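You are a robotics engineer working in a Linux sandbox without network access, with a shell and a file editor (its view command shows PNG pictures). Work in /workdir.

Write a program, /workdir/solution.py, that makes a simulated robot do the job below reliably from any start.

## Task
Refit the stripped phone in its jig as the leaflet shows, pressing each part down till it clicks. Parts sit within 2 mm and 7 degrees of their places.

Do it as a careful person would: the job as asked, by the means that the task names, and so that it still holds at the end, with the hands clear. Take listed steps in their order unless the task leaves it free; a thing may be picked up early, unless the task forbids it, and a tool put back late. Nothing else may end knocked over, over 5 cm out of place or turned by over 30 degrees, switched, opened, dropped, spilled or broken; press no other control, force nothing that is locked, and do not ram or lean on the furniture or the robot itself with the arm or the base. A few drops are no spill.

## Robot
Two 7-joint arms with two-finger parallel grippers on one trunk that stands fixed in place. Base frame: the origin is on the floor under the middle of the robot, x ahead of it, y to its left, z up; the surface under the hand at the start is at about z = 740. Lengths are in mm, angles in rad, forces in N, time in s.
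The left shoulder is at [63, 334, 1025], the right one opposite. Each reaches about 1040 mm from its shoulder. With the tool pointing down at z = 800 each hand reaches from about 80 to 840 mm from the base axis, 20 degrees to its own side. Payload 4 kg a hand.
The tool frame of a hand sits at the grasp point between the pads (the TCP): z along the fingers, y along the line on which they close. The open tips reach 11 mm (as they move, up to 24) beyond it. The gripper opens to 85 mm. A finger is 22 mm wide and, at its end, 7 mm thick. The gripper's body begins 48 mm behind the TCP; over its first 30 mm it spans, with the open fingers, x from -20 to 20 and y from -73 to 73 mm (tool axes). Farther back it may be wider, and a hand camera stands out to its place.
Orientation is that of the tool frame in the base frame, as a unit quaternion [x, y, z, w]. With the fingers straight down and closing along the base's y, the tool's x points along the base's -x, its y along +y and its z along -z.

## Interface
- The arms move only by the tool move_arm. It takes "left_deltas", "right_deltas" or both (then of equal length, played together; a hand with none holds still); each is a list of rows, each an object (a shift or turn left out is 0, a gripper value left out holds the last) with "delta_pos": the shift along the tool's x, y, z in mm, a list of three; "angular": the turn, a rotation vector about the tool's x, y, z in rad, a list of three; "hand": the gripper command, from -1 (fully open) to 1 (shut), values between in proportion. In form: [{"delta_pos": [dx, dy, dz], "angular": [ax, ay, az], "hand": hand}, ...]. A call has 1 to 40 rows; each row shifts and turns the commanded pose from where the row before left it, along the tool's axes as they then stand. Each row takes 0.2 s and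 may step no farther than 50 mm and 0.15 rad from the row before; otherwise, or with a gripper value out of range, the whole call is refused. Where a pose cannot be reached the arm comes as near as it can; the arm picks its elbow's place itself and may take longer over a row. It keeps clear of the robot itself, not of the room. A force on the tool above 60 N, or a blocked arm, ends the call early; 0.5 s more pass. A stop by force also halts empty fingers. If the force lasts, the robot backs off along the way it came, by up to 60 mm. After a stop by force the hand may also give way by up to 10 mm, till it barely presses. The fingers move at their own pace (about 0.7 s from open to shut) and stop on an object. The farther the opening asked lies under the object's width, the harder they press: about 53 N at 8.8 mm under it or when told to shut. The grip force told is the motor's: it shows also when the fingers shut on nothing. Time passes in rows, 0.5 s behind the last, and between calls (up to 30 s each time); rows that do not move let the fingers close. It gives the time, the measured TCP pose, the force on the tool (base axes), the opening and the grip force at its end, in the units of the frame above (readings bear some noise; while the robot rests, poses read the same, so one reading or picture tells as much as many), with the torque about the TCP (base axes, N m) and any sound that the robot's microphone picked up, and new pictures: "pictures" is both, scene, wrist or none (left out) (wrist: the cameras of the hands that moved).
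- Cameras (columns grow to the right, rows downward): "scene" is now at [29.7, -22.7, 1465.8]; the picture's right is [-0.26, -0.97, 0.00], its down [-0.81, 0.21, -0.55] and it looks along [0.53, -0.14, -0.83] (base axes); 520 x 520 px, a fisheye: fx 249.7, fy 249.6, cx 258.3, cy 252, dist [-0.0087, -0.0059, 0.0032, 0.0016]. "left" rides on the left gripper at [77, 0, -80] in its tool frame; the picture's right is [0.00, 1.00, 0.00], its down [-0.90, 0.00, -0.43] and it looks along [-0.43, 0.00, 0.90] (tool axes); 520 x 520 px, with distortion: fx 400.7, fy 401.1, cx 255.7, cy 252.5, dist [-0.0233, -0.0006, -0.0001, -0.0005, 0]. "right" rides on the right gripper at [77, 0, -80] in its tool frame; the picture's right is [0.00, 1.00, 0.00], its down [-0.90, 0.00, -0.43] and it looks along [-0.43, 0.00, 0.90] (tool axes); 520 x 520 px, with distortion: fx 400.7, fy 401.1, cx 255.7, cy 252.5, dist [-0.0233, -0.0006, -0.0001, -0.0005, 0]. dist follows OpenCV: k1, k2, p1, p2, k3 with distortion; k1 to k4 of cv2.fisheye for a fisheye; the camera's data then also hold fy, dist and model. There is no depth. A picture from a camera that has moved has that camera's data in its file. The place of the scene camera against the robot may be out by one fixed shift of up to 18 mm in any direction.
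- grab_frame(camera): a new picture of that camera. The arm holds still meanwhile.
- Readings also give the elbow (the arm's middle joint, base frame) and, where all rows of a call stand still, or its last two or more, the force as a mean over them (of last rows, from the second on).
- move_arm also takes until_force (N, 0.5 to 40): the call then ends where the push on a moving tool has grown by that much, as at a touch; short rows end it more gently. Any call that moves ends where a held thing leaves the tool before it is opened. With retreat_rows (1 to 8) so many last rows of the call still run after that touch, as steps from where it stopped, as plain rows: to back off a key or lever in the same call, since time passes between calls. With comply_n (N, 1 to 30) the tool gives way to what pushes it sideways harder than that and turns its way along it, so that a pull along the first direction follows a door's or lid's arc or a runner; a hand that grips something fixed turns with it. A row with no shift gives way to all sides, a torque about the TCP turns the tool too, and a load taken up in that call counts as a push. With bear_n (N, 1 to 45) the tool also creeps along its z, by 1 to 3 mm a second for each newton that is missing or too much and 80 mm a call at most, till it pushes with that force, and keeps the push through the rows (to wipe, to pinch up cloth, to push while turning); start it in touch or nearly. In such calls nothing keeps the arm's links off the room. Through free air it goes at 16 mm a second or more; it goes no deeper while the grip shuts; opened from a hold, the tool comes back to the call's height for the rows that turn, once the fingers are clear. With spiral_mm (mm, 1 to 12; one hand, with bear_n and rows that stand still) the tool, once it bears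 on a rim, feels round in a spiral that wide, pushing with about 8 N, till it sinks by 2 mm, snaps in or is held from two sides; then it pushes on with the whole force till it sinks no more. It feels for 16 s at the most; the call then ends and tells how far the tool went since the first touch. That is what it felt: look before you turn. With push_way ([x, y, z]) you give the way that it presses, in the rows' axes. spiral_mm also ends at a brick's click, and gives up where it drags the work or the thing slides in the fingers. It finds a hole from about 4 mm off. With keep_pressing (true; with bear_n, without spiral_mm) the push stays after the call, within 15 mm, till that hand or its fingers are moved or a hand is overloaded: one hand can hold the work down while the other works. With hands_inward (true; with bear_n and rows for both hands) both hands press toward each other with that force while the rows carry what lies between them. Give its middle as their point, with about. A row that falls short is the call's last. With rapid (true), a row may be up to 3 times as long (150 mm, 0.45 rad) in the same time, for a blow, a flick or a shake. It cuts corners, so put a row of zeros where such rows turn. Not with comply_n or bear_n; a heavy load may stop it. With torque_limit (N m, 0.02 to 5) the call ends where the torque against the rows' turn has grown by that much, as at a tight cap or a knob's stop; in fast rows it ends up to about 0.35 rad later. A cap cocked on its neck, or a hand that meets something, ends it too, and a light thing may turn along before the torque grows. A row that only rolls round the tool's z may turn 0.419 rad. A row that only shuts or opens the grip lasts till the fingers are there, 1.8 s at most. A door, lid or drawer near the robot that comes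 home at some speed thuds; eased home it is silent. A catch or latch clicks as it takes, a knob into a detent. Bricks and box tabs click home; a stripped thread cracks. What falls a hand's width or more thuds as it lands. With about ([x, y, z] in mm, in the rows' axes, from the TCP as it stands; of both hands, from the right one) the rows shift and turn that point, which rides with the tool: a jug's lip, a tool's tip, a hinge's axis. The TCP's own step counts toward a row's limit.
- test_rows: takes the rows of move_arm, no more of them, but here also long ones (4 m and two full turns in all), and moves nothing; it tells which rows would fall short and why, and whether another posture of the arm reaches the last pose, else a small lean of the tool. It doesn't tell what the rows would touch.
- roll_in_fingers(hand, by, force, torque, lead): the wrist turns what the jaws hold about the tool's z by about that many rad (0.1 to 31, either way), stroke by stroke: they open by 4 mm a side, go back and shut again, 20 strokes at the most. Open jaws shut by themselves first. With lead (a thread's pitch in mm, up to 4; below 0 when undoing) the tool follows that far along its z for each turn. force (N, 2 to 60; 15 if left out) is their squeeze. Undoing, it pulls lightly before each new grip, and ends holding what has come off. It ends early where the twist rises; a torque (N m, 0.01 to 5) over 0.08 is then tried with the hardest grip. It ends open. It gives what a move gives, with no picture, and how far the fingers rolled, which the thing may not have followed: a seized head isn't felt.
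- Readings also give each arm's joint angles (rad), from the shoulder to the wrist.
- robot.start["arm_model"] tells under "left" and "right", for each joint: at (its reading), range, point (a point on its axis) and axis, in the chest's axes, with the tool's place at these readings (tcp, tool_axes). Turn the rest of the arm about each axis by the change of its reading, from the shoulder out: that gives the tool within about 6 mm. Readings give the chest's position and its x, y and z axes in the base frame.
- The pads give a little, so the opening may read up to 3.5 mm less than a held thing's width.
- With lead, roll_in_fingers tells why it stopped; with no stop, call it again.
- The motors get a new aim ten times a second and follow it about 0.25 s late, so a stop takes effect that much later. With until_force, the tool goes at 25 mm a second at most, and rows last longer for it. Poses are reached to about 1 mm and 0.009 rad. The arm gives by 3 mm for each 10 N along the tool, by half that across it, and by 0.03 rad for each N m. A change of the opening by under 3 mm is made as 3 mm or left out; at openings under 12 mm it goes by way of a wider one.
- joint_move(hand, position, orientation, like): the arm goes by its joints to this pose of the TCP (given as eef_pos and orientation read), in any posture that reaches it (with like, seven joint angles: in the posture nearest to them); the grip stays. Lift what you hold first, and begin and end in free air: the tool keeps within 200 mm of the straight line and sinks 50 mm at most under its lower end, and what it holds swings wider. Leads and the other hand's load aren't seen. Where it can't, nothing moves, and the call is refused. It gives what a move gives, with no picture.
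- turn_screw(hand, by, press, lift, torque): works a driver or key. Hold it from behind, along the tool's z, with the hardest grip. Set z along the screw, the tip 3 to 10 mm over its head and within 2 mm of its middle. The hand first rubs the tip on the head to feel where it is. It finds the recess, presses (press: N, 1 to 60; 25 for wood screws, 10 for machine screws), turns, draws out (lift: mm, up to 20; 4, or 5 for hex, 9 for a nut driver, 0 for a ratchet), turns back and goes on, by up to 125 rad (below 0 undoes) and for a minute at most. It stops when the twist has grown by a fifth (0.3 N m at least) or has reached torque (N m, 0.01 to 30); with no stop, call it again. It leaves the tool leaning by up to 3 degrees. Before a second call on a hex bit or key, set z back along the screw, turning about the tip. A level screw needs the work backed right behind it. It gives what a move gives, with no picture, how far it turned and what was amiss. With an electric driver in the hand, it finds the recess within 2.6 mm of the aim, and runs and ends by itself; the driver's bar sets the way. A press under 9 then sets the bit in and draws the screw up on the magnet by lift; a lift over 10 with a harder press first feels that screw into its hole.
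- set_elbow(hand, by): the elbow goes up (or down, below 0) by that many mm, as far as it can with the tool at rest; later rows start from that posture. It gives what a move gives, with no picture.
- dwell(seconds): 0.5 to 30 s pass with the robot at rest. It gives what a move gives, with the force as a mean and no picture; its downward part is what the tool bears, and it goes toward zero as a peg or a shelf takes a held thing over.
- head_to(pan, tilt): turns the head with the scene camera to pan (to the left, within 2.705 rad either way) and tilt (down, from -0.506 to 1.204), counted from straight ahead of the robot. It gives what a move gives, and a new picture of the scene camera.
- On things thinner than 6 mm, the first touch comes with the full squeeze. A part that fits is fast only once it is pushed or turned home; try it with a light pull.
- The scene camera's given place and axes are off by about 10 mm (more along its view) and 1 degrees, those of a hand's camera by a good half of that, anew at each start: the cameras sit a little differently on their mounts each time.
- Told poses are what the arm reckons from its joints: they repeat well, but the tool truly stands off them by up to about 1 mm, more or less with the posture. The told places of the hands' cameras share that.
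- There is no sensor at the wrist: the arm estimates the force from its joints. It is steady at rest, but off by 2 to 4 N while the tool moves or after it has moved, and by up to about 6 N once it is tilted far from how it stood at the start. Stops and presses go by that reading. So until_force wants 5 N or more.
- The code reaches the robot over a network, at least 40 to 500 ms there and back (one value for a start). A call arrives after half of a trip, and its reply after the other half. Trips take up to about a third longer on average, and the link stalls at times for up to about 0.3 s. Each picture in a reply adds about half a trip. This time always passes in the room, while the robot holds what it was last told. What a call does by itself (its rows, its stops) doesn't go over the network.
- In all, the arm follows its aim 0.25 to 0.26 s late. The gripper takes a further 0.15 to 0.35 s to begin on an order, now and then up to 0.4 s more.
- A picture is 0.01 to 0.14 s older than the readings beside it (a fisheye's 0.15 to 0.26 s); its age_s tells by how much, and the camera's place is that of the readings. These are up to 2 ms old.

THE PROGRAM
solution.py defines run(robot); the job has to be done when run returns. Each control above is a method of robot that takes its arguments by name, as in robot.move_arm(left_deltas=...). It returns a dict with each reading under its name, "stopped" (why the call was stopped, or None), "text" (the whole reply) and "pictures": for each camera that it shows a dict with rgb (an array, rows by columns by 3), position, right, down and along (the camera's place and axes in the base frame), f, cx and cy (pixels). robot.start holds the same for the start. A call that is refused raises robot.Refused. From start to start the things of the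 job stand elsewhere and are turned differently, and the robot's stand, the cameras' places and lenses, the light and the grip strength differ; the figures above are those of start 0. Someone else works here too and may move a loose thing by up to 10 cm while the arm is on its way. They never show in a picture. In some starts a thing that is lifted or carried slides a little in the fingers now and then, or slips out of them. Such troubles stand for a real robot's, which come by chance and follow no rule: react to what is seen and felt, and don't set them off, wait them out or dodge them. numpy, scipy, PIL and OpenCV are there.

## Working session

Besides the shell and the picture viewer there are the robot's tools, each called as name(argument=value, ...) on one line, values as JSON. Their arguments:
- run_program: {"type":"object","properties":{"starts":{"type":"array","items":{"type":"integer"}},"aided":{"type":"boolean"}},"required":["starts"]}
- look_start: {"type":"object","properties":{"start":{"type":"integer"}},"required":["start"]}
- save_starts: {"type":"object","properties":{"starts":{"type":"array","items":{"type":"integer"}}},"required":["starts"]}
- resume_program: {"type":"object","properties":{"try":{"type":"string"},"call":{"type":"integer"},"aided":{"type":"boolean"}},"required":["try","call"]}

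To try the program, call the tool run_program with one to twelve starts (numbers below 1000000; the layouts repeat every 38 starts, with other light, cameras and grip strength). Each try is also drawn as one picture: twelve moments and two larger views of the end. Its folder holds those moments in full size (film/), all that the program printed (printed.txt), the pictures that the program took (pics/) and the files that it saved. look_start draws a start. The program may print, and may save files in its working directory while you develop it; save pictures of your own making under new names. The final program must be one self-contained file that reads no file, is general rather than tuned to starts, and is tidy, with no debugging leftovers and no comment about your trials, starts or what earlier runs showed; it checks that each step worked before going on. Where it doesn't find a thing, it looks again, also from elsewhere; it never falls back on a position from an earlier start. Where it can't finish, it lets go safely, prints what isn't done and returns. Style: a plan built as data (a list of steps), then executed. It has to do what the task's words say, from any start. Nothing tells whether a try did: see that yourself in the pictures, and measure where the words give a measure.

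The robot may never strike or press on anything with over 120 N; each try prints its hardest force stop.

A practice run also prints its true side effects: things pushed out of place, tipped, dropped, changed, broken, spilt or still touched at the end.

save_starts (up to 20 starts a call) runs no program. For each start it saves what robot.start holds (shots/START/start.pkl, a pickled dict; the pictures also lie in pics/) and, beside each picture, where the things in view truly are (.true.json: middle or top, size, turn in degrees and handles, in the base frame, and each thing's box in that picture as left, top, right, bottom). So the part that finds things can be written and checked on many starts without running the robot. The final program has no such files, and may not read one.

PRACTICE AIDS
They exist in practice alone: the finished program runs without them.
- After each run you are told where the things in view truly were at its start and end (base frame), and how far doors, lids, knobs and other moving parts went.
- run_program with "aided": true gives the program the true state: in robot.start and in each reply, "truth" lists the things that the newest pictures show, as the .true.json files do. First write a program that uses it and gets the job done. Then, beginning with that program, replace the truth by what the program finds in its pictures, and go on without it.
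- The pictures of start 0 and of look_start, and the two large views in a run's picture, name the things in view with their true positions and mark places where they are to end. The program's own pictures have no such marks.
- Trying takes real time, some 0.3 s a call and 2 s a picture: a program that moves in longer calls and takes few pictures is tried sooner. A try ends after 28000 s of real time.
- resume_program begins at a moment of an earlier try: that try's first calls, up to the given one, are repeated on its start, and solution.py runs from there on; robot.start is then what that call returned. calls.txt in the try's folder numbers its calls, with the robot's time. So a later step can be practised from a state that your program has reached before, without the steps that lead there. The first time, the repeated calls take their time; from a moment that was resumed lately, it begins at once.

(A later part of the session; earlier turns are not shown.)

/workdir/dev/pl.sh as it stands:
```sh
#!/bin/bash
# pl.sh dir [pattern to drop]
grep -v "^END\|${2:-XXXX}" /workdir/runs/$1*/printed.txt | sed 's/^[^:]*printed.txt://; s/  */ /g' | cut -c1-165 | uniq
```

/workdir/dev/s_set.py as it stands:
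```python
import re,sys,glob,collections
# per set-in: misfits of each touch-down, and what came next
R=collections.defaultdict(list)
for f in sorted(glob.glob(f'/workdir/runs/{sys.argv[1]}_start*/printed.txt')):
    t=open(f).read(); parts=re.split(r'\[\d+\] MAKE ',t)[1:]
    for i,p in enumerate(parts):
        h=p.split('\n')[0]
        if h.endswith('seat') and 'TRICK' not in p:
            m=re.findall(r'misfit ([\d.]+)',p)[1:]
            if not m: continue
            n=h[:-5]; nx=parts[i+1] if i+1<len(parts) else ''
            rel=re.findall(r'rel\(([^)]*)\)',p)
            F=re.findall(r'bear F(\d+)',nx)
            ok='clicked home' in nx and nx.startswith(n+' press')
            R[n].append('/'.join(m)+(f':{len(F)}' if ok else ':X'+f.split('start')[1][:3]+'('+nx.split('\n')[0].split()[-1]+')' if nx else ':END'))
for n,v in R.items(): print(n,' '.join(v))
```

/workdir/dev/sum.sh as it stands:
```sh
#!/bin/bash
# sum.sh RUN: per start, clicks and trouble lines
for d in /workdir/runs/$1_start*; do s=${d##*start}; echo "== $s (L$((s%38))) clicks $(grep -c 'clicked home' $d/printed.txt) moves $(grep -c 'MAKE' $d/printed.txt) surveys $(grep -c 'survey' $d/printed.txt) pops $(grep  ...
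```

run_program(starts=[257,259,260,261,263,264,265,243,248,258,241,251], aided=true)

```text
start 257: the program ran to its end; ended at 1117 s after 612 calls; force stops 0; side effects: none; picture: runs/037_start257/film.png
truly, at the start (base frame, mm): large camera middle [649.0, 162.0, 755.0], turned -75.0 degrees; small camera middle [640.0, 402.0, 743.0], turned 35.0 degrees; earpiece middle [734.0, -40.0, 742.0], turned 76.0 degrees; camera clamp middle [564.0, 248.0, 755.0], turned -75.0 degrees; main board middle [665.0, 224.0, 747.0], turned -82.0 degrees; plug guard middle [824.0, 321.0, 743.0], turned -172.0 degrees; buzzer motor middle [725.0, 13.0, 742.0], turned -166.0 degrees; charging board middle [610.0, -254.0, 747.0], turned -100.0 degrees; speaker box middle [570.0, -298.0, 755.0], turned -82.0 degrees; flat battery pack middle [629.0, -194.0, 754.0], turned -82.0 degrees; ribbon link middle [699.0, -214.0, 754.0], turned -82.0 degrees; grey module board middle [581.0, 206.0, 746.0], turned -75.0 degrees; beige module board middle [615.0, -226.0, 746.0], turned -82.0 degrees; stripped phone middle [626.0, -5.0, 762.0], turned -90.0 degrees
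truly, at the end (base frame, mm): large camera middle [648.0, 55.0, 764.0], turned -90.0 degrees; small camera middle [648.0, 38.0, 763.0], turned 0.0 degrees; earpiece middle [613.0, 66.0, 763.0], turned 90.0 degrees; camera clamp middle [648.0, 47.0, 765.0], turned -90.0 degrees; main board middle [611.0, 41.0, 762.0], turned -90.0 degrees; plug guard middle [607.0, 29.0, 764.0], turned -90.0 degrees; buzzer motor middle [629.0, -65.0, 763.0], turned -91.0 degrees; charging board middle [607.0, -65.0, 762.0], turned -90.0 degrees; flat battery pack middle [626.0, -14.0, 763.0], turned -90.0 degrees; ribbon link middle [607.0, -15.0, 764.0], turned -90.0 degrees; grey module board middle [582.0, 206.0, 746.0], turned -75.0 degrees; beige module board middle [615.0, -226.0, 746.0], turned -82.0 degrees; stripped phone middle [626.0, -5.0, 762.0], turned -90.0 degrees

start 259: the program ran to its end; ended at 1075 s after 564 calls; force stops 0; side effects: none; picture: runs/037_start259/film.png
truly, at the start (base frame, mm): large camera middle [677.0, 231.0, 755.0], turned -67.0 degrees; small camera middle [778.0, 21.0, 743.0], turned -112.0 degrees; earpiece middle [522.0, 261.0, 747.0], turned -116.0 degrees; camera clamp middle [580.0, 304.0, 755.0], turned -67.0 degrees; main board middle [761.0, 102.0, 742.0], turned -68.0 degrees; plug guard middle [752.0, 284.0, 743.0], turned 131.0 degrees; buzzer motor middle [751.0, -302.0, 747.0], turned -128.0 degrees; charging board middle [456.0, -202.0, 742.0], turned 156.0 degrees; speaker box middle [633.0, -366.0, 755.0], turned -82.0 degrees; flat battery pack middle [693.0, -262.0, 754.0], turned -82.0 degrees; ribbon link middle [763.0, -282.0, 754.0], turned -82.0 degrees; beige module board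 middle [679.0, -294.0, 746.0], turned -82.0 degrees; grey module board middle [602.0, 265.0, 746.0], turned -67.0 degrees; stripped phone middle [676.0, -5.0, 762.0], turned -90.0 degrees
truly, at the end (base frame, mm): large camera middle [698.0, 55.0, 764.0], turned -90.0 degrees; small camera middle [698.0, 38.0, 763.0], turned -180.0 degrees; earpiece middle [663.0, 66.0, 763.0], turned -90.0 degrees; camera clamp middle [698.0, 48.0, 765.0], turned -90.0 degrees; main board middle [661.0, 41.0, 762.0], turned -90.0 degrees; plug guard middle [657.0, 29.0, 764.0], turned 90.0 degrees; buzzer motor middle [679.0, -65.0, 763.0], turned -90.0 degrees; charging board middle [657.0, -65.0, 762.0], turned -90.0 degrees; speaker box middle [698.0, -65.0, 763.0], turned -90.0 degrees; flat battery pack middle [676.0, -14.0, 763.0], turned -90.0 degrees; ribbon link middle [657.0, -15.0, 764.0], turned -90.0 degrees; grey module board middle [602.0, 265.0, 746.0], turned -67.0 degrees; beige module board middle [679.0, -294.0, 746.0], turned -82.0 degrees

start 260: the program ran to its end; ended at 1110 s after 657 calls; force stops 0; side effects: none; picture: runs/037_start260/film.png
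truly, at the start (base frame, mm): large camera middle [573.0, 158.0, 755.0], turned -115.0 degrees; small camera middle [766.0, -45.0, 743.0], turned 74.0 degrees; earpiece middle [585.0, 202.0, 747.0], turned -46.0 degrees; camera clamp middle [562.0, 278.0, 755.0], turned -115.0 degrees; main board middle [902.0, 205.0, 742.0], turned -5.0 degrees; plug guard middle [523.0, 64.0, 743.0], turned -172.0 degrees; buzzer motor middle [603.0, -316.0, 747.0], turned -19.0 degrees; charging board middle [596.0, -267.0, 747.0], turned -148.0 degrees; speaker box middle [559.0, -314.0, 755.0], turned -86.0 degrees; flat battery pack middle [625.0, -214.0, 754.0], turned -86.0 degrees; ribbon link middle [694.0, -240.0, 754.0], turned -86.0 degrees; beige module board middle [610.0, -245.0, 746.0], turned -86.0 degrees; grey module board middle [548.0, 235.0, 746.0], turned -115.0 degrees; stripped phone middle [676.0, -5.0, 762.0], turned -90.0 degrees; refit leaflet middle [892.0, -79.0, 873.0], turned -90.0 degrees
truly, at the end (base frame, mm): large camera middle [698.0, 55.0, 764.0], turned -90.0 degrees; small camera middle [698.0, 38.0, 763.0], turned 90.0 degrees; earpiece middle [663.0, 66.0, 763.0], turned -91.0 degrees; camera clamp middle [698.0, 47.0, 765.0], turned -89.0 degrees; main board middle [661.0, 40.0, 762.0], turned -90.0 degrees; plug guard middle [657.0, 29.0, 764.0], turned -90.0 degrees; buzzer motor middle [679.0, -65.0, 763.0], turned -89.0 degrees; charging board middle [657.0, -65.0, 762.0], turned -91.0 degrees; flat battery pack middle [676.0, -14.0, 763.0], turned -90.0 degrees; ribbon link middle [656.0, -15.0, 764.0], turned -89.0 degrees; grey module board middle [548.0, 235.0, 746.0], turned -115.0 degrees; beige module board middle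 [610.0, -245.0, 746.0], turned -86.0 degrees

start 261: the program ran to its end; ended at 996 s after 611 calls; force stops 0; side effects: none; picture: runs/037_start261/film.png
truly, at the start (base frame, mm): large camera middle [731.0, 171.0, 755.0], turned -86.0 degrees; small camera middle [736.0, 116.0, 743.0], turned -172.0 degrees; earpiece middle [481.0, 249.0, 742.0], turned -141.0 degrees; camera clamp middle [665.0, 272.0, 755.0], turned -86.0 degrees; main board middle [689.0, 361.0, 742.0], turned -177.0 degrees; plug guard middle [531.0, 147.0, 743.0], turned -46.0 degrees; charging board middle [463.0, -166.0, 742.0], turned 68.0 degrees; speaker box middle [659.0, -370.0, 755.0], turned -76.0 degrees; flat battery pack middle [708.0, -261.0, 754.0], turned -76.0 degrees; ribbon link middle [780.0, -274.0, 754.0], turned -76.0 degrees; grey module board middle [673.0, 228.0, 746.0], turned -86.0 degrees; stripped phone middle [676.0, -5.0, 762.0], turned -90.0 degrees
truly, at the end (base frame, mm): large camera middle [698.0, 55.0, 764.0], turned -88.0 degrees; small camera middle [698.0, 38.0, 763.0], turned -180.0 degrees; earpiece middle [663.0, 66.0, 763.0], turned -91.0 degrees; camera clamp middle [698.0, 47.0, 765.0], turned -90.0 degrees; main board middle [661.0, 41.0, 762.0], turned -90.0 degrees; plug guard middle [657.0, 29.0, 764.0], turned -91.0 degrees; buzzer motor middle [679.0, -65.0, 763.0], turned 89.0 degrees; charging board middle [657.0, -65.0, 763.0], turned -90.0 degrees; speaker box middle [698.0, -65.0, 763.0], turned -90.0 degrees; flat battery pack middle [676.0, -14.0, 763.0], turned -90.0 degrees; ribbon link middle [657.0, -15.0, 764.0], turned 90.0 degrees; grey module board middle [673.0, 228.0, 746.0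], turned -86.0 degrees; beige module board middle [698.0, -294.0, 746.0], turned -76.0 degrees

start 263: the program ran to its end; ended at 846 s after 517 calls; force stops 0; side effects: none; picture: runs/037_start263/film.png
truly, at the start (base frame, mm): large camera middle [692.0, 274.0, 755.0], turned -87.0 degrees; small camera middle [797.0, 422.0, 743.0], turned 35.0 degrees; earpiece middle [703.0, 158.0, 742.0], turned 93.0 degrees; camera clamp middle [626.0, 376.0, 755.0], turned -87.0 degrees; main board middle [570.0, 277.0, 747.0], turned 21.0 degrees; plug guard middle [453.0, 360.0, 743.0], turned 132.0 degrees; buzzer motor middle [494.0, 18.0, 742.0], turned 74.0 degrees; charging board middle [566.0, -96.0, 747.0], turned -102.0 degrees; speaker box middle [611.0, -195.0, 755.0], turned -92.0 degrees; flat battery pack middle [686.0, -101.0, 754.0], turned -92.0 degrees; ribbon link middle [752.0, -133.0, 754.0], turned -92.0 degrees; grey module board middle [634.0, 331.0, 746.0], turned -87.0 degrees; stripped phone middle [626.0, 95.0, 762.0], turned -90.0 degrees; beige module board middle [667.0, -131.0, 746.0], turned -92.0 degrees
truly, at the end (base frame, mm): large camera middle [648.0, 155.0, 764.0], turned -89.0 degrees; small camera middle [648.0, 138.0, 763.0], turned 89.0 degrees; earpiece middle [613.0, 166.0, 763.0], turned 90.0 degrees; camera clamp middle [648.0, 147.0, 765.0], turned -90.0 degrees; main board middle [611.0, 140.0, 762.0], turned -90.0 degrees; plug guard middle [607.0, 129.0, 764.0], turned 90.0 degrees; buzzer motor middle [629.0, 35.0, 763.0], turned 90.0 degrees; charging board middle [607.0, 35.0, 762.0], turned -89.0 degrees; speaker box middle [648.0, 35.0, 763.0], turned -89.0 degrees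; flat battery pack middle [626.0, 86.0, 763.0], turned -90.0 degrees; ribbon link middle [607.0, 85.0, 764.0], turned -90.0 degrees; grey module board middle [634.0, 331.0, 746.0], turned -87.0 degrees; stripped phone middle [626.0, 95.0, 762.0], turned -90.0 degrees; beige module board middle [667.0, -131.0, 746.0], turned -92.0 degrees

start 264: the program ran to its end; ended at 1007 s after 564 calls; force stops 0; side effects: none; picture: runs/037_start264/film.png
truly, at the start (base frame, mm): large camera middle [664.0, 216.0, 755.0], turned -85.0 degrees; small camera middle [579.0, 146.0, 743.0], turned 36.0 degrees; earpiece middle [709.0, 81.0, 742.0], turned 176.0 degrees; camera clamp middle [596.0, 316.0, 755.0], turned -85.0 degrees; main board middle [421.0, 62.0, 742.0], turned -87.0 degrees; plug guard middle [537.0, 52.0, 743.0], turned 97.0 degrees; buzzer motor middle [517.0, 113.0, 742.0], turned -5.0 degrees; charging board middle [528.0, -57.0, 742.0], turned 135.0 degrees; speaker box middle [477.0, -311.0, 755.0], turned -117.0 degrees; flat battery pack middle [585.0, -259.0, 754.0], turned -117.0 degrees; ribbon link middle [631.0, -316.0, 754.0], turned -117.0 degrees; beige module board middle [555.0, -278.0, 746.0], turned -117.0 degrees; stripped phone middle [626.0, -5.0, 762.0], turned -90.0 degrees; grey module board middle [605.0, 272.0, 746.0], turned -85.0 degrees
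truly, at the end (base frame, mm): large camera middle [648.0, 55.0, 764.0], turned -90.0 degrees; small camera middle [648.0, 38.0, 763.0], turned -1.0 degrees; earpiece middle [613.0, 66.0, 763.0], turned 91.0 degrees; camera clamp middle [648.0, 48.0, 765.0], turned -90.0 degrees; main board middle [611.0, 41.0, 762.0], turned -90.0 degrees; plug guard middle [607.0, 29.0, 764.0], turned 89.0 degrees; buzzer motor middle [629.0, -65.0, 763.0], turned -91.0 degrees; charging board middle [607.0, -65.0, 762.0], turned -89.0 degrees; speaker box middle [647.0, -65.0, 763.0], turned -90.0 degrees; flat battery pack middle [626.0, -14.0, 763.0], turned -90.0 degrees; ribbon link middle [607.0, -15.0, 764.0], turned -90.0 degrees; beige module board middle [555.0, -278.0, 746.0], turned -117.0 degrees; grey module board middle [605.0, 272.0, 746.0], turned -85.0 degrees; stripped phone middle [626.0, -5.0, 762.0], turned -90.0 degrees

start 265: the program ran to its end; ended at 1079 s after 548 calls; force stops 0; side effects: none; picture: runs/037_start265/film.png
truly, at the start (base frame, mm): large camera middle [654.0, 234.0, 755.0], turned -96.0 degrees; earpiece middle [742.0, 171.0, 742.0], turned -58.0 degrees; camera clamp middle [605.0, 344.0, 755.0], turned -96.0 degrees; main board middle [485.0, 325.0, 742.0], turned -154.0 degrees; plug guard middle [468.0, -7.0, 743.0], turned 156.0 degrees; buzzer motor middle [690.0, -230.0, 747.0], turned -73.0 degrees; charging board middle [532.0, -60.0, 742.0], turned 85.0 degrees; speaker box middle [506.0, -279.0, 755.0], turned -121.0 degrees; flat battery pack middle [617.0, -234.0, 754.0], turned -121.0 degrees; ribbon link middle [660.0, -294.0, 754.0], turned -121.0 degrees; beige module board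 middle [586.0, -251.0, 746.0], turned -121.0 degrees; grey module board middle [605.0, 299.0, 746.0], turned -96.0 degrees; stripped phone middle [626.0, 45.0, 762.0], turned -90.0 degrees
truly, at the end (base frame, mm): large camera middle [648.0, 106.0, 764.0], turned -92.0 degrees; small camera middle [648.0, 89.0, 763.0], turned -92.0 degrees; earpiece middle [613.0, 116.0, 763.0], turned -91.0 degrees; camera clamp middle [648.0, 98.0, 765.0], turned -90.0 degrees; main board middle [611.0, 91.0, 762.0], turned -90.0 degrees; buzzer motor middle [629.0, -14.0, 763.0], turned -90.0 degrees; flat battery pack middle [626.0, 37.0, 763.0], turned -90.0 degrees; ribbon link middle [607.0, 36.0, 764.0], turned -90.0 degrees; beige module board middle [587.0, -251.0, 746.0], turned -121.0 degrees; grey module board middle [605.0, 299.0, 746.0], turned -96.0 degrees; stripped phone middle [626.0, 46.0, 762.0], turned -90.0 degrees

start 243: the program ran to its end; ended at 1061 s after 598 calls; force stops 0; side effects: none; picture: runs/037_start243/film.png
truly, at the start (base frame, mm): large camera middle [693.0, 120.0, 755.0], turned -92.0 degrees; small camera middle [720.0, 209.0, 748.0], turned 43.0 degrees; camera clamp middle [637.0, 227.0, 755.0], turned -92.0 degrees; main board middle [732.0, 254.0, 746.0], turned 67.0 degrees; plug guard middle [792.0, 13.0, 743.0], turned 5.0 degrees; buzzer motor middle [658.0, -463.0, 747.0], turned -98.0 degrees; charging board middle [610.0, -383.0, 747.0], turned -71.0 degrees; speaker box middle [630.0, -433.0, 755.0], turned -100.0 degrees; flat battery pack middle [718.0, -351.0, 754.0], turned -100.0 degrees; ribbon link middle [779.0, -392.0, 754.0], turned -100.0 degrees; grey module board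 middle [640.0, 182.0, 746.0], turned -92.0 degrees; beige module board middle [695.0, -378.0, 746.0], turned -100.0 degrees; stripped phone middle [726.0, -105.0, 762.0], turned -90.0 degrees
truly, at the end (base frame, mm): camera clamp middle [748.0, -52.0, 765.0], turned -90.0 degrees; main board middle [711.0, -59.0, 762.0], turned -90.0 degrees; flat battery pack middle [726.0, -113.0, 763.0], turned -90.0 degrees; ribbon link middle [707.0, -114.0, 764.0], turned -90.0 degrees; grey module board middle [640.0, 182.0, 746.0], turned -92.0 degrees; beige module board middle [695.0, -378.0, 746.0], turned -100.0 degrees; stripped phone middle [726.0, -104.0, 762.0], turned -90.0 degrees

start 248: the program ran to its end; ended at 1086 s after 622 calls; force stops 0; side effects: none; picture: runs/037_start248/film.png
truly, at the start (base frame, mm): large camera middle [686.0, 213.0, 755.0], turned -86.0 degrees; small camera middle [855.0, 333.0, 743.0], turned 151.0 degrees; earpiece middle [510.0, 224.0, 742.0], turned -155.0 degrees; camera clamp middle [619.0, 314.0, 755.0], turned -86.0 degrees; main board middle [867.0, 258.0, 742.0], turned -12.0 degrees; plug guard middle [462.0, 366.0, 743.0], turned 153.0 degrees; buzzer motor middle [565.0, -80.0, 747.0], turned -7.0 degrees; charging board middle [559.0, -326.0, 742.0], turned 49.0 degrees; speaker box middle [457.0, -217.0, 755.0], turned -99.0 degrees; flat battery pack middle [544.0, -134.0, 754.0], turned -99.0 degrees; ribbon link middle [605.0, -175.0, 754.0], turned -99.0 degrees; grey module board middle [627.0, 269.0, 746.0], turned -86.0 degrees; beige module board middle [521.0, -161.0, 746.0], turned -99.0 degrees; stripped phone middle [626.0, 45.0, 762.0], turned -90.0 degrees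; refit leaflet middle [853.0, -74.0, 873.0], turned -70.0 degrees
truly, at the end (base frame, mm): large camera middle [648.0, 105.0, 764.0], turned -90.0 degrees; small camera middle [648.0, 88.0, 763.0], turned 90.0 degrees; earpiece middle [613.0, 116.0, 763.0], turned -90.0 degrees; camera clamp middle [648.0, 97.0, 765.0], turned -90.0 degrees; main board middle [611.0, 90.0, 762.0], turned -91.0 degrees; plug guard middle [607.0, 79.0, 764.0], turned 90.0 degrees; buzzer motor middle [629.0, -15.0, 763.0], turned -89.0 degrees; charging board middle [607.0, -15.0, 763.0], turned -89.0 degrees; speaker box middle [648.0, -15.0, 763.0], turned -90.0 degrees; flat battery pack middle [626.0, 36.0, 763.0], turned -90.0 degrees; ribbon link middle [606.0, 35.0, 764.0], turned -90.0 degrees; beige module board middle [521.0, -161.0, 746.0], turned -99.0 degrees; grey module board middle [627.0, 269.0, 746.0], turned -86.0 degrees; stripped phone middle [626.0, 45.0, 762.0], turned -90.0 degrees

start 258: the program ran to its end; ended at 1000 s after 580 calls; force stops 0; side effects: none; picture: runs/037_start258/film.png
truly, at the start (base frame, mm): large camera middle [662.0, 204.0, 755.0], turned -101.0 degrees; small camera middle [787.0, -88.0, 743.0], turned -103.0 degrees; earpiece middle [727.0, 135.0, 742.0], turned 142.0 degrees; camera clamp middle [624.0, 318.0, 755.0], turned -101.0 degrees; main board middle [891.0, 287.0, 742.0], turned 119.0 degrees; plug guard middle [559.0, -4.0, 743.0], turned -8.0 degrees; buzzer motor middle [555.0, 49.0, 742.0], turned -105.0 degrees; charging board middle [653.0, -183.0, 747.0], turned 152.0 degrees; speaker box middle [618.0, -361.0, 755.0], turned -75.0 degrees; flat battery pack middle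 [663.0, -250.0, 754.0], turned -75.0 degrees; ribbon link middle [735.0, -261.0, 754.0], turned -75.0 degrees; beige module board middle [653.0, -284.0, 746.0], turned -75.0 degrees; stripped phone middle [676.0, -5.0, 762.0], turned -90.0 degrees; grey module board middle [620.0, 273.0, 746.0], turned -101.0 degrees
truly, at the end (base frame, mm): large camera middle [698.0, 55.0, 764.0], turned -90.0 degrees; small camera middle [698.0, 38.0, 763.0], turned 1.0 degrees; earpiece middle [663.0, 66.0, 763.0], turned 90.0 degrees; camera clamp middle [698.0, 47.0, 765.0], turned -90.0 degrees; main board middle [661.0, 40.0, 762.0], turned -90.0 degrees; plug guard middle [657.0, 29.0, 764.0], turned -91.0 degrees; buzzer motor middle [679.0, -65.0, 763.0], turned -91.0 degrees; charging board middle [657.0, -65.0, 762.0], turned -90.0 degrees; speaker box middle [698.0, -65.0, 763.0], turned -90.0 degrees; flat battery pack middle [676.0, -14.0, 763.0], turned -90.0 degrees; ribbon link middle [658.0, -15.0, 764.0], turned -90.0 degrees; grey module board middle [620.0, 273.0, 746.0], turned -101.0 degrees; beige module board middle [653.0, -284.0, 746.0], turned -75.0 degrees

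start 241: the program ran to its end; ended at 1541 s after 711 calls; force stops 0; side effects: none; picture: runs/037_start241/film.png
truly, at the start (base frame, mm): large camera middle [748.0, 136.0, 755.0], turned -102.0 degrees; small camera middle [594.0, 425.0, 743.0], turned -27.0 degrees; earpiece middle [898.0, 316.0, 742.0], turned -51.0 degrees; camera clamp middle [710.0, 251.0, 755.0], turned -102.0 degrees; main board middle [553.0, 112.0, 742.0], turned 126.0 degrees; plug guard middle [709.0, 390.0, 743.0], turned 60.0 degrees; buzzer motor middle [661.0, -284.0, 747.0], turned -25.0 degrees; charging board middle [667.0, -236.0, 747.0], turned 136.0 degrees; speaker box middle [543.0, -331.0, 755.0], turned -83.0 degrees; flat battery pack middle [604.0, -229.0, 754.0], turned -83.0 degrees; ribbon link middle [674.0, -251.0, 754.0], turned -83.0 degrees; grey module board middle [706.0, 206.0, 746.0], turned -102.0 degrees; stripped phone middle [676.0, -5.0, 762.0], turned -90.0 degrees; beige module board middle [590.0, -260.0, 746.0], turned -83.0 degrees
truly, at the end (base frame, mm): large camera middle [698.0, 56.0, 764.0], turned -90.0 degrees; small camera middle [698.0, 39.0, 763.0], turned 0.0 degrees; earpiece middle [663.0, 66.0, 763.0], turned 90.0 degrees; camera clamp middle [698.0, 48.0, 765.0], turned -90.0 degrees; main board middle [661.0, 41.0, 762.0], turned -90.0 degrees; plug guard middle [657.0, 30.0, 764.0], turned 90.0 degrees; buzzer motor middle [679.0, -64.0, 763.0], turned -91.0 degrees; charging board middle [657.0, -64.0, 762.0], turned -90.0 degrees; flat battery pack middle [676.0, -13.0, 763.0], turned -90.0 degrees; ribbon link middle [657.0, -14.0, 764.0], turned -90.0 degrees; beige module board middle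 [590.0, -260.0, 746.0], turned -83.0 degrees; grey module board middle [706.0, 206.0, 746.0], turned -102.0 degrees

start 251: the program ran to its end; ended at 2778 s after 1348 calls; force stops 1, the hardest at 60 N; side effects: none; picture: runs/037_start251/film.png
truly, at the start (base frame, mm): large camera middle [686.0, 171.0, 755.0], turned -89.0 degrees; small camera middle [729.0, 0.0, 743.0], turned -73.0 degrees; earpiece middle [436.0, 259.0, 742.0], turned -46.0 degrees; camera clamp middle [624.0, 275.0, 755.0], turned -89.0 degrees; main board middle [539.0, 410.0, 742.0], turned -10.0 degrees; plug guard middle [509.0, 206.0, 743.0], turned -115.0 degrees; buzzer motor middle [737.0, -195.0, 742.0], turned -113.0 degrees; charging board middle [616.0, -305.0, 747.0], turned -133.0 degrees; speaker box middle [531.0, -296.0, 755.0], turned -105.0 degrees; flat battery pack middle [626.0, -223.0, 754.0], turned -105.0 degrees; ribbon link middle [683.0, -269.0, 754.0], turned -105.0 degrees; beige module board middle [601.0, -247.0, 746.0], turned -105.0 degrees; grey module board middle [630.0, 230.0, 746.0], turned -89.0 degrees; stripped phone middle [626.0, -5.0, 762.0], turned -90.0 degrees; refit leaflet middle [906.0, 102.0, 873.0], turned -85.0 degrees
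truly, at the end (base frame, mm): large camera middle [648.0, 58.0, 767.0], turned -86.0 degrees; earpiece middle [612.0, 66.0, 765.0], turned -87.0 degrees; camera clamp middle [648.0, 50.0, 769.0], turned -86.0 degrees; main board middle [612.0, 41.0, 764.0], turned -85.0 degrees; plug guard middle [609.0, 29.0, 766.0], turned -91.0 degrees; buzzer motor middle [637.0, -63.0, 765.0], turned 94.0 degrees; charging board middle [615.0, -65.0, 764.0], turned -87.0 degrees; speaker box middle [656.0, -62.0, 766.0], turned -86.0 degrees; flat battery pack middle [631.0, -12.0, 765.0], turned -87.0 degrees; ribbon link middle [613.0, -15.0, 766.0], turned -85.0 degrees; beige module board middle [601.0, -247.0, 746.0], turned -105.0 degrees; grey module board middle [630.0, 230.0, 746.0], turned -89.0 degrees
```

```bash
cd /workdir; dev/sum.sh 037; python3 dev/s_set.py 037 2>&1 | tail -30 | cut -c1-250
```

```text
== 241 (L13) clicks 11 moves 31 surveys 2 pops 0 calls 711  5 aside 3 push 
2 charging board: the part is not in the fingers
== 243 (L15) clicks 11 moves 25 surveys 1 pops 1 calls 598  3 aside 
== 248 (L20) clicks 11 moves 25 surveys 1 pops 0 calls 622  1 drag 
== 251 (L23) clicks 10 moves 52 surveys 1 pops 5 calls 1348  2 aside 1 push 
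1 plug guard: the part is not in the fingers
4 plug guard: it does not click
1 plug guard: the part is not in the fingers
4 plug guard: it does not click
1 plug guard: something is in the way of the fingers
1 plug guard: it does not click
1 plug guard: the right arm: stopped in row 3 (right hand): the held thing left the tool; the commanded pose is now the 
2 plug guard: it does not click
1 plug guard: the right arm: stopped in row 3 (right hand): the held thing left the tool; the commanded pose is now the 
2 plug guard: it does not click
1 plug guard: the part is not in the fingers
2 plug guard: it does not click
1 Stopped: the plug guard could not be fitted. Not fitted: plug guard.
== 257 (L29) clicks 11 moves 26 surveys 1 pops 0 calls 612  3 push 
== 258 (L30) clicks 11 moves 24 surveys 1 pops 0 calls 580  1 aside 1 drag 
== 259 (L31) clicks 11 moves 23 surveys 2 pops 0 calls 564  1 aside 
== 260 (L32) clicks 11 moves 25 surveys 1 pops 1 calls 657  1 drag 
== 261 (L33) clicks 11 moves 26 surveys 1 pops 1 calls 611 
1 earpiece: the left arm: stopped in row 4 (left hand): the held thing left the tool; the commanded pose is now the meas
1 ribbon: the right arm: stopped in row 4 (right hand): the held thing left the tool; the commanded pose is now the meas
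== 263 (L35) clicks 11 moves 22 surveys 1 pops 0 calls 517 
== 264 (L36) clicks 11 moves 22 surveys 2 pops 0 calls 564 
== 265 (L37) clicks 11 moves 22 surveys 2 pops 0 calls 548 
small camera 0.35:1 0.35:2 0.66:1 0.32:1 0.62:1 0.39:1 1.37/0.42:2 1.20:1 0.46:1 0.31:1 0.39:2 0.47:1
large camera 0.42:1 0.32:1 0.08:1 0.43:1 0.34:1 0.41:1 0.34:1 1.49/0.38:1 0.41:1 0.43:1 0.73:1 0.25:2
buzzer 0.39:1 0.51:1 0.30:1 0.37:2 0.54:1 0.16:1 0.35:1 0.69:1 0.12:2 0.41:1 0.55:1 0.41:1
earpiece 0.42:1 0.42:1 0.29:1 1.04:1 0.07:1 0.52:1 0.33:1 0.98:1 0.42:1 0.86:1 0.67:1 0.51:1
main board 0.33:1 0.54:2 1.13:1 0.76:1 0.50:2 0.97:2 0.54:1 1.11:1 0.98:2 0.11:1 0.53:2 0.59:3
camera clamp 0.46:1 0.50:1 0.36:1 0.16:1 0.57/0.15:1 0.49:1 0.25:1 1.32:1 0.73/0.44:1 0.94/0.58:1 0.18:1 0.46/0.53/0.79:1
speaker 1.10:1 0.55:1 0.50:1 0.42:1 0.79:1 0.49:2 1.00:1 1.36/1.21:1 0.26:1 0.44:1 0.31:2 0.32:1
charging board 0.86:X241(push) 0.31:1 0.48:2 1.14:2 0.24:1 0.46:2 0.98:2 0.67:1 1.54:2 0.70:2 0.52:1 0.32:1 0.54:2
battery 0.43:2 0.80:5 0.54:2 0.62:4 0.42:5 0.58:4 0.55:3 0.77:6 0.20:7 0.47:2 0.51:4 1.06:3
ribbon 0.75/0.45:1 0.52:1 1.04/1.26/0.57:X248(seat) 1.75/0.84/0.89/0.94:X248(seat) 0.68/0.88/0.93/0.67:1 0.77/0.48:X251(seat) 0.23:1 0.51:X257(seat) 0.90/0.48:1 0.67/0.90/0.80/0.92:1 0.68/0.22:1 0.64/2.00/0.46:X260(seat) 0.63/0.96/1.25/0.73:X260(seat
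plug guard 0.37:1 0.51:1 0.32:1 1.29:X251(press) 0.32:X251(press) 0.92/0.94:X251(press) 0.90:X251(press) 0.95/0.83:X251(press) 0.73:X251(press) 0.73:X251(press) 0.65:X251(press) 0.39:X251(press) 0.66/0.57/0.42/0.32:X251(press) 0.24:1 0.17:1 0.82:1 1.
```

```bash
cd /workdir; dev/pl.sh 037_start251 | grep -n "pop\|60 N\|force" | head; dev/pl.sh 037_start251 'choose' | awk '/battery: clicked/{f=1} f' | head -95
```

```text
237:[568] move_arm ['heard: pop'] None
245:[588] move_arm [] stopped in row 3 (left hand): the force on the tool passed its limit at 60 N (the readings are from after the stop); the commanded pose is now the 
256:[609] move_arm ['heard: pop'] None
358:[815] move_arm ['heard: pop'] None
404:[920] move_arm ['heard: snap, pop'] None
602:[1321] move_arm ['heard: pop'] None
battery: clicked home
[467] measure ribbon 0.69 (683.1,-268.7,750.7 y75.4 t0) true(683,-269,752 y-105 t0) 
[467] MAKE ribbon seat
[472] grip 7.8 -> 12.0 22.9N z 777.8
[475] held 0.62 shift [-0.25 -0.15 -0.03] turn [ 0. 0.1 -0.1] phone (625.9,-4.4,760.4 y-90.1 t0) true(608,-15,773 y-90 t1) misfit 1.22
[479] feel F6 True miss [0.55 0.07 7.7 ] z 788.3
[480] held 0.67 shift [-0. -0.21 -0. ] turn [-0.1 0. 0.6] phone (626.0,-4.2,760.0 y-90.1 t0) true(607,-15,763 y-91 t0) misfit 0.77
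[484] feel F6 True miss [0.32 0.08 7.82] z 788.1
[485] held 0.67 shift [0.11 0.09 0.01] turn [-0. 0.2 0.2] phone (626.0,-4.3,760.1 y-90.0 t0) true(607,-15,762 y-90 t1) misfit 0.48
[488] after true(607,-15,763 y-91 t0) (607.2,-14.0,762.6 y-90.4 t0)
[494] measure ribbon 0.76 (606.4,-14.4,762.6 y-91.3 t0) true(607,-15,763 y-91 t0) rel(-0.18,-0.53,0.51 y-1.3 t0.0)
[498] measure ribbon 0.64 (606.3,-13.7,762.4 y88.5 t0) true(607,-15,763 y-91 t0) rel(0.06,-0.40,0.51 y-1.1 t0.0)
[498] MAKE ribbon seat
[504] feel F6 True miss [0.21 0.38 8.78] z 787.5
[508] grip 7.8 -> 12.0 22.4N z 788.7
[511] held 0.61 shift [-0.87 0.32 -0.09] turn [ 0. 0.1 -0.3] phone (626.0,-4.1,760.3 y-90.1 t0) true(607,-14,774 y-90 t1) misfit 0.49
[513] feel F6 True miss [-0.21 -0.15 7.18] z 788.4
[514] held 0.62 shift [ 0.12 -0.16 0.01] turn [-0. 0.2 -0. ] phone (625.8,-4.3,760.1 y-90.1 t0) true(607,-14,762 y-90 t1) misfit 0.23
[517] after true(607,-14,763 y-91 t0) (606.6,-14.2,762.3 y-90.2 t0)
[525] measure ribbon 0.80 (606.4,-14.0,762.5 y-90.6 t0) true(607,-14,763 y-91 t0) rel(-0.16,-0.36,0.56 y-0.6 t0.0)
[531] measure ribbon 0.68 (606.4,-13.9,762.3 y-90.7 t0) true(607,-14,763 y-91 t0) rel(0.01,-0.16,0.47 y-0.5 t0.0)
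[531] MAKE ribbon press
[539] feel F8 True miss [ 0.48 -0.47 9.18] z 790.8
[540] move_arm ['heard: snap'] None
[540] bear F18 [606.6 -14.4 789.5] F [-3.7 -0.8 17. ]
[542] after true(607,-15,761 y-90 t0) 
ribbon: clicked home
[550] measure plug guard 0.87 (509.5,206.5,740.1 y64.6 t0) true(509,206,740 y-115 t0) 
[550] MAKE plug guard seat
[555] feel F6 True miss [ 0.11 -0.12 8.34] z 764.7
[561] grip 14.5 -> 18.5 20.4N z 766.7
[564] held 0.56 shift [ 1.61 -0.01 -0.16] turn [0. 0. 0.2] phone (625.7,-4.4,760.3 y-90.2 t0) true(606,30,773 y-90 t2) misfit 1.44
[566] feel F6 True miss [0.14 0.71 9.25] z 791.0
[567] held 0.58 shift [-0.14 -0.03 0.01] turn [ 0. -0.2 0. ] phone (626.0,-5.2,760.2 y-90.2 t0) true(607,28,763 y-90 t0) misfit 1.29
[568] move_arm ['heard: pop'] None
[573] feel F6 True miss [ 0.85 -0.15 12.16] z 793.8
plug guard: the part is not in the fingers
[576] after true(608,28,764 y-92 t0) (608.0,27.5,763.8 y-90.0 t0)
[584] feel F8 True miss [ 0.74 0.46 10.05] z 789.9
[585] bear F18 [611.9 47.8 789.3] F [-1.9 2.3 17.7]
[586] bear F24 [611.9 47.8 789.2] F [-3.2 2.2 23.1]
[587] bear F30 [611.8 47.9 789.1] F [-3.5 1.8 30.9]
[588] move_arm [] stopped in row 3 (left hand): the force on the tool passed its limit at 60 N (the readings are from after the stop); the commanded pose is now the 
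[588] bear F35 [612.7 47.8 788.9] F [ 1.7 -0.2 -0.3]
[589] move_arm ['heard: snap'] None
[589] bear F40 [612. 48.1 787.8] F [-11. 7.2 45.3]
[599] measure plug guard 0.79 (607.4,29.3,763.6 y-95.0 t0) true(607,29,763 y-95 t0) rel(-0.11,0.54,1.27 y-5.1 t0.0)
[599] MAKE plug guard press
[607] feel F8 True miss [ 0.2 -0.5 9.25] z 792.1
[608] move_arm ['heard: snap'] None
[608] bear F18 [606.6 28.7 790.7] F [-1.6 0.7 15.3]
[609] move_arm ['heard: pop'] None
plug guard: it does not click
[610] after true(607,29,762 y-95 t0) (607.4,29.3,763.6 y-95.0 t0)
[618] measure plug guard 0.82 (607.3,29.4,762.3 y84.8 t0) true(607,29,762 y-95 t0) rel(0.00,0.21,-0.08 y-5.2 t0.0)
[618] MAKE plug guard seat
[622] feel F6 True miss [ 0.62 -0.6 8.22] z 787.3
[626] grip 14.5 -> 18.5 20.3N z 788.3
[629] held 0.56 shift [-0.63 0.03 -0.06] turn [-0.1 -0.1 0.7] phone (625.3,-4.6,760.3 y-90.1 t0) true(607,29,774 y-90 t1) misfit 1.21
[631] feel F6 True miss [-0.01 -0.13 7.89] z 790.1
[632] held 0.54 shift [-0.04 -0. -0. ] turn [ 0. -0.1 -0.4] phone (625.4,-4.6,760.4 y-90.2 t0) true(606,30,763 y-89 t1) misfit 0.32
[635] after true(607,29,763 y-93 t0) (606.2,29.6,763.2 y-89.8 t0)
[641] measure plug guard 0.79 (606.9,29.9,763.8 y87.0 t0) true(607,29,763 y-93 t0) rel(0.06,0.74,1.23 y-2.5 t0.0)
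[641] MAKE plug guard press
[649] feel F8 True miss [0.83 0.38 8.96] z 792.1
[650] bear F18 [607.1 30.4 791.6] F [-2.7 2.6 18.5]
[651] bear F24 [606.9 30. 791.4] F [-2.8 2.1 22.9]
[652] bear F30 [606.8 30. 791.3] F [-2.8 2.6 30. ]
[653] bear F35 [606.6 30.1 791.2] F [-1.8 1.8 34.5]
[654] bear F40 [606.5 30.1 791.1] F [-2.5 2.5 39.9]
[655] bear F44 [606.4 30.2 791.1] F [-1.8 0.9 43.6]
[656] bear F47 [606.4 30.6 791. ] F [-1.6 1.5 46.1]
plug guard: it does not click
[658] after true(607,29,763 y-93 t0) (606.9,29.9,763.8 y87.0 t0)
[666] measure plug guard 0.83 (607.5,29.2,763.4 y86.9 t0) true(607,29,763 y-93 t0) rel(0.15,0.40,0.95 y-3.0 t0.0)
[666] MAKE plug guard seat
[670] feel F6 True miss [0.76 0.23 9.19] z 788.7
[674] grip 14.5 -> 18.8 20.0N z 790.9
[677] held 0.58 shift [1.16 0.08 0.12] turn [-0.2 -0.2 1.8] phone (625.4,-4.7,760.5 y-90.1 t0) true(607,29,773 y-92 t0) misfit 1.11
[679] feel F6 True miss [0.81 0.39 9.8 ] z 791.4
[680] held 0.59 shift [0.01 0.01 0. ] turn [-0. -0.1 0.3] phone (625.3,-4.9,760.5 y-90.1 t0) true(607,28,763 y-90 t0) misfit 0.92
[684] feel F6 True miss [0.91 0.49 9.58] z 791.2
[685] held 0.59 shift [0.05 0.02 0. ] turn [-0. -0. 0.2] phone (625.4,-4.5,760.3 y-90.1 t0) true(607,28,763 y-90 t1) misfit 0.94
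[688] after true(607,29,763 y-92 t0) (607.4,30.0,763.9 y-90.2 t0)
[694] measure plug guard 0.80 (607.1,29.3,763.7 y-91.7 t0) true(607,29,763 y-92 t0) rel(0.61,0.70,1.09 y-1.3 t0.0)
[694] MAKE plug guard press
[702] feel F8 True miss [ 0.22 -0.25 9.29] z 792.4
[703] bear F18 [606.6 30.2 791.8] F [-3.8 2.6 18.4]
[704] bear F24 [606.3 30.3 791.8] F [-1.7 1.6 23.3]
[705] bear F30 [606.3 30.3 791.7] F [-3.6 1.8 30. ]
[706] bear F35 [606.2 30.3 791.6] F [-3.3 2. 35.2]
[707] bear F40 [606.1 30.4 791.6] F [-1.3 0.3 38. ]
[708] bear F44 [606.1 30.4 791.3] F [-2.5 1.1 45. ]
[709] bear F47 [606. 30.4 791.3] F [-1.8 1.7 46.5]
plug guard: it does not click
```

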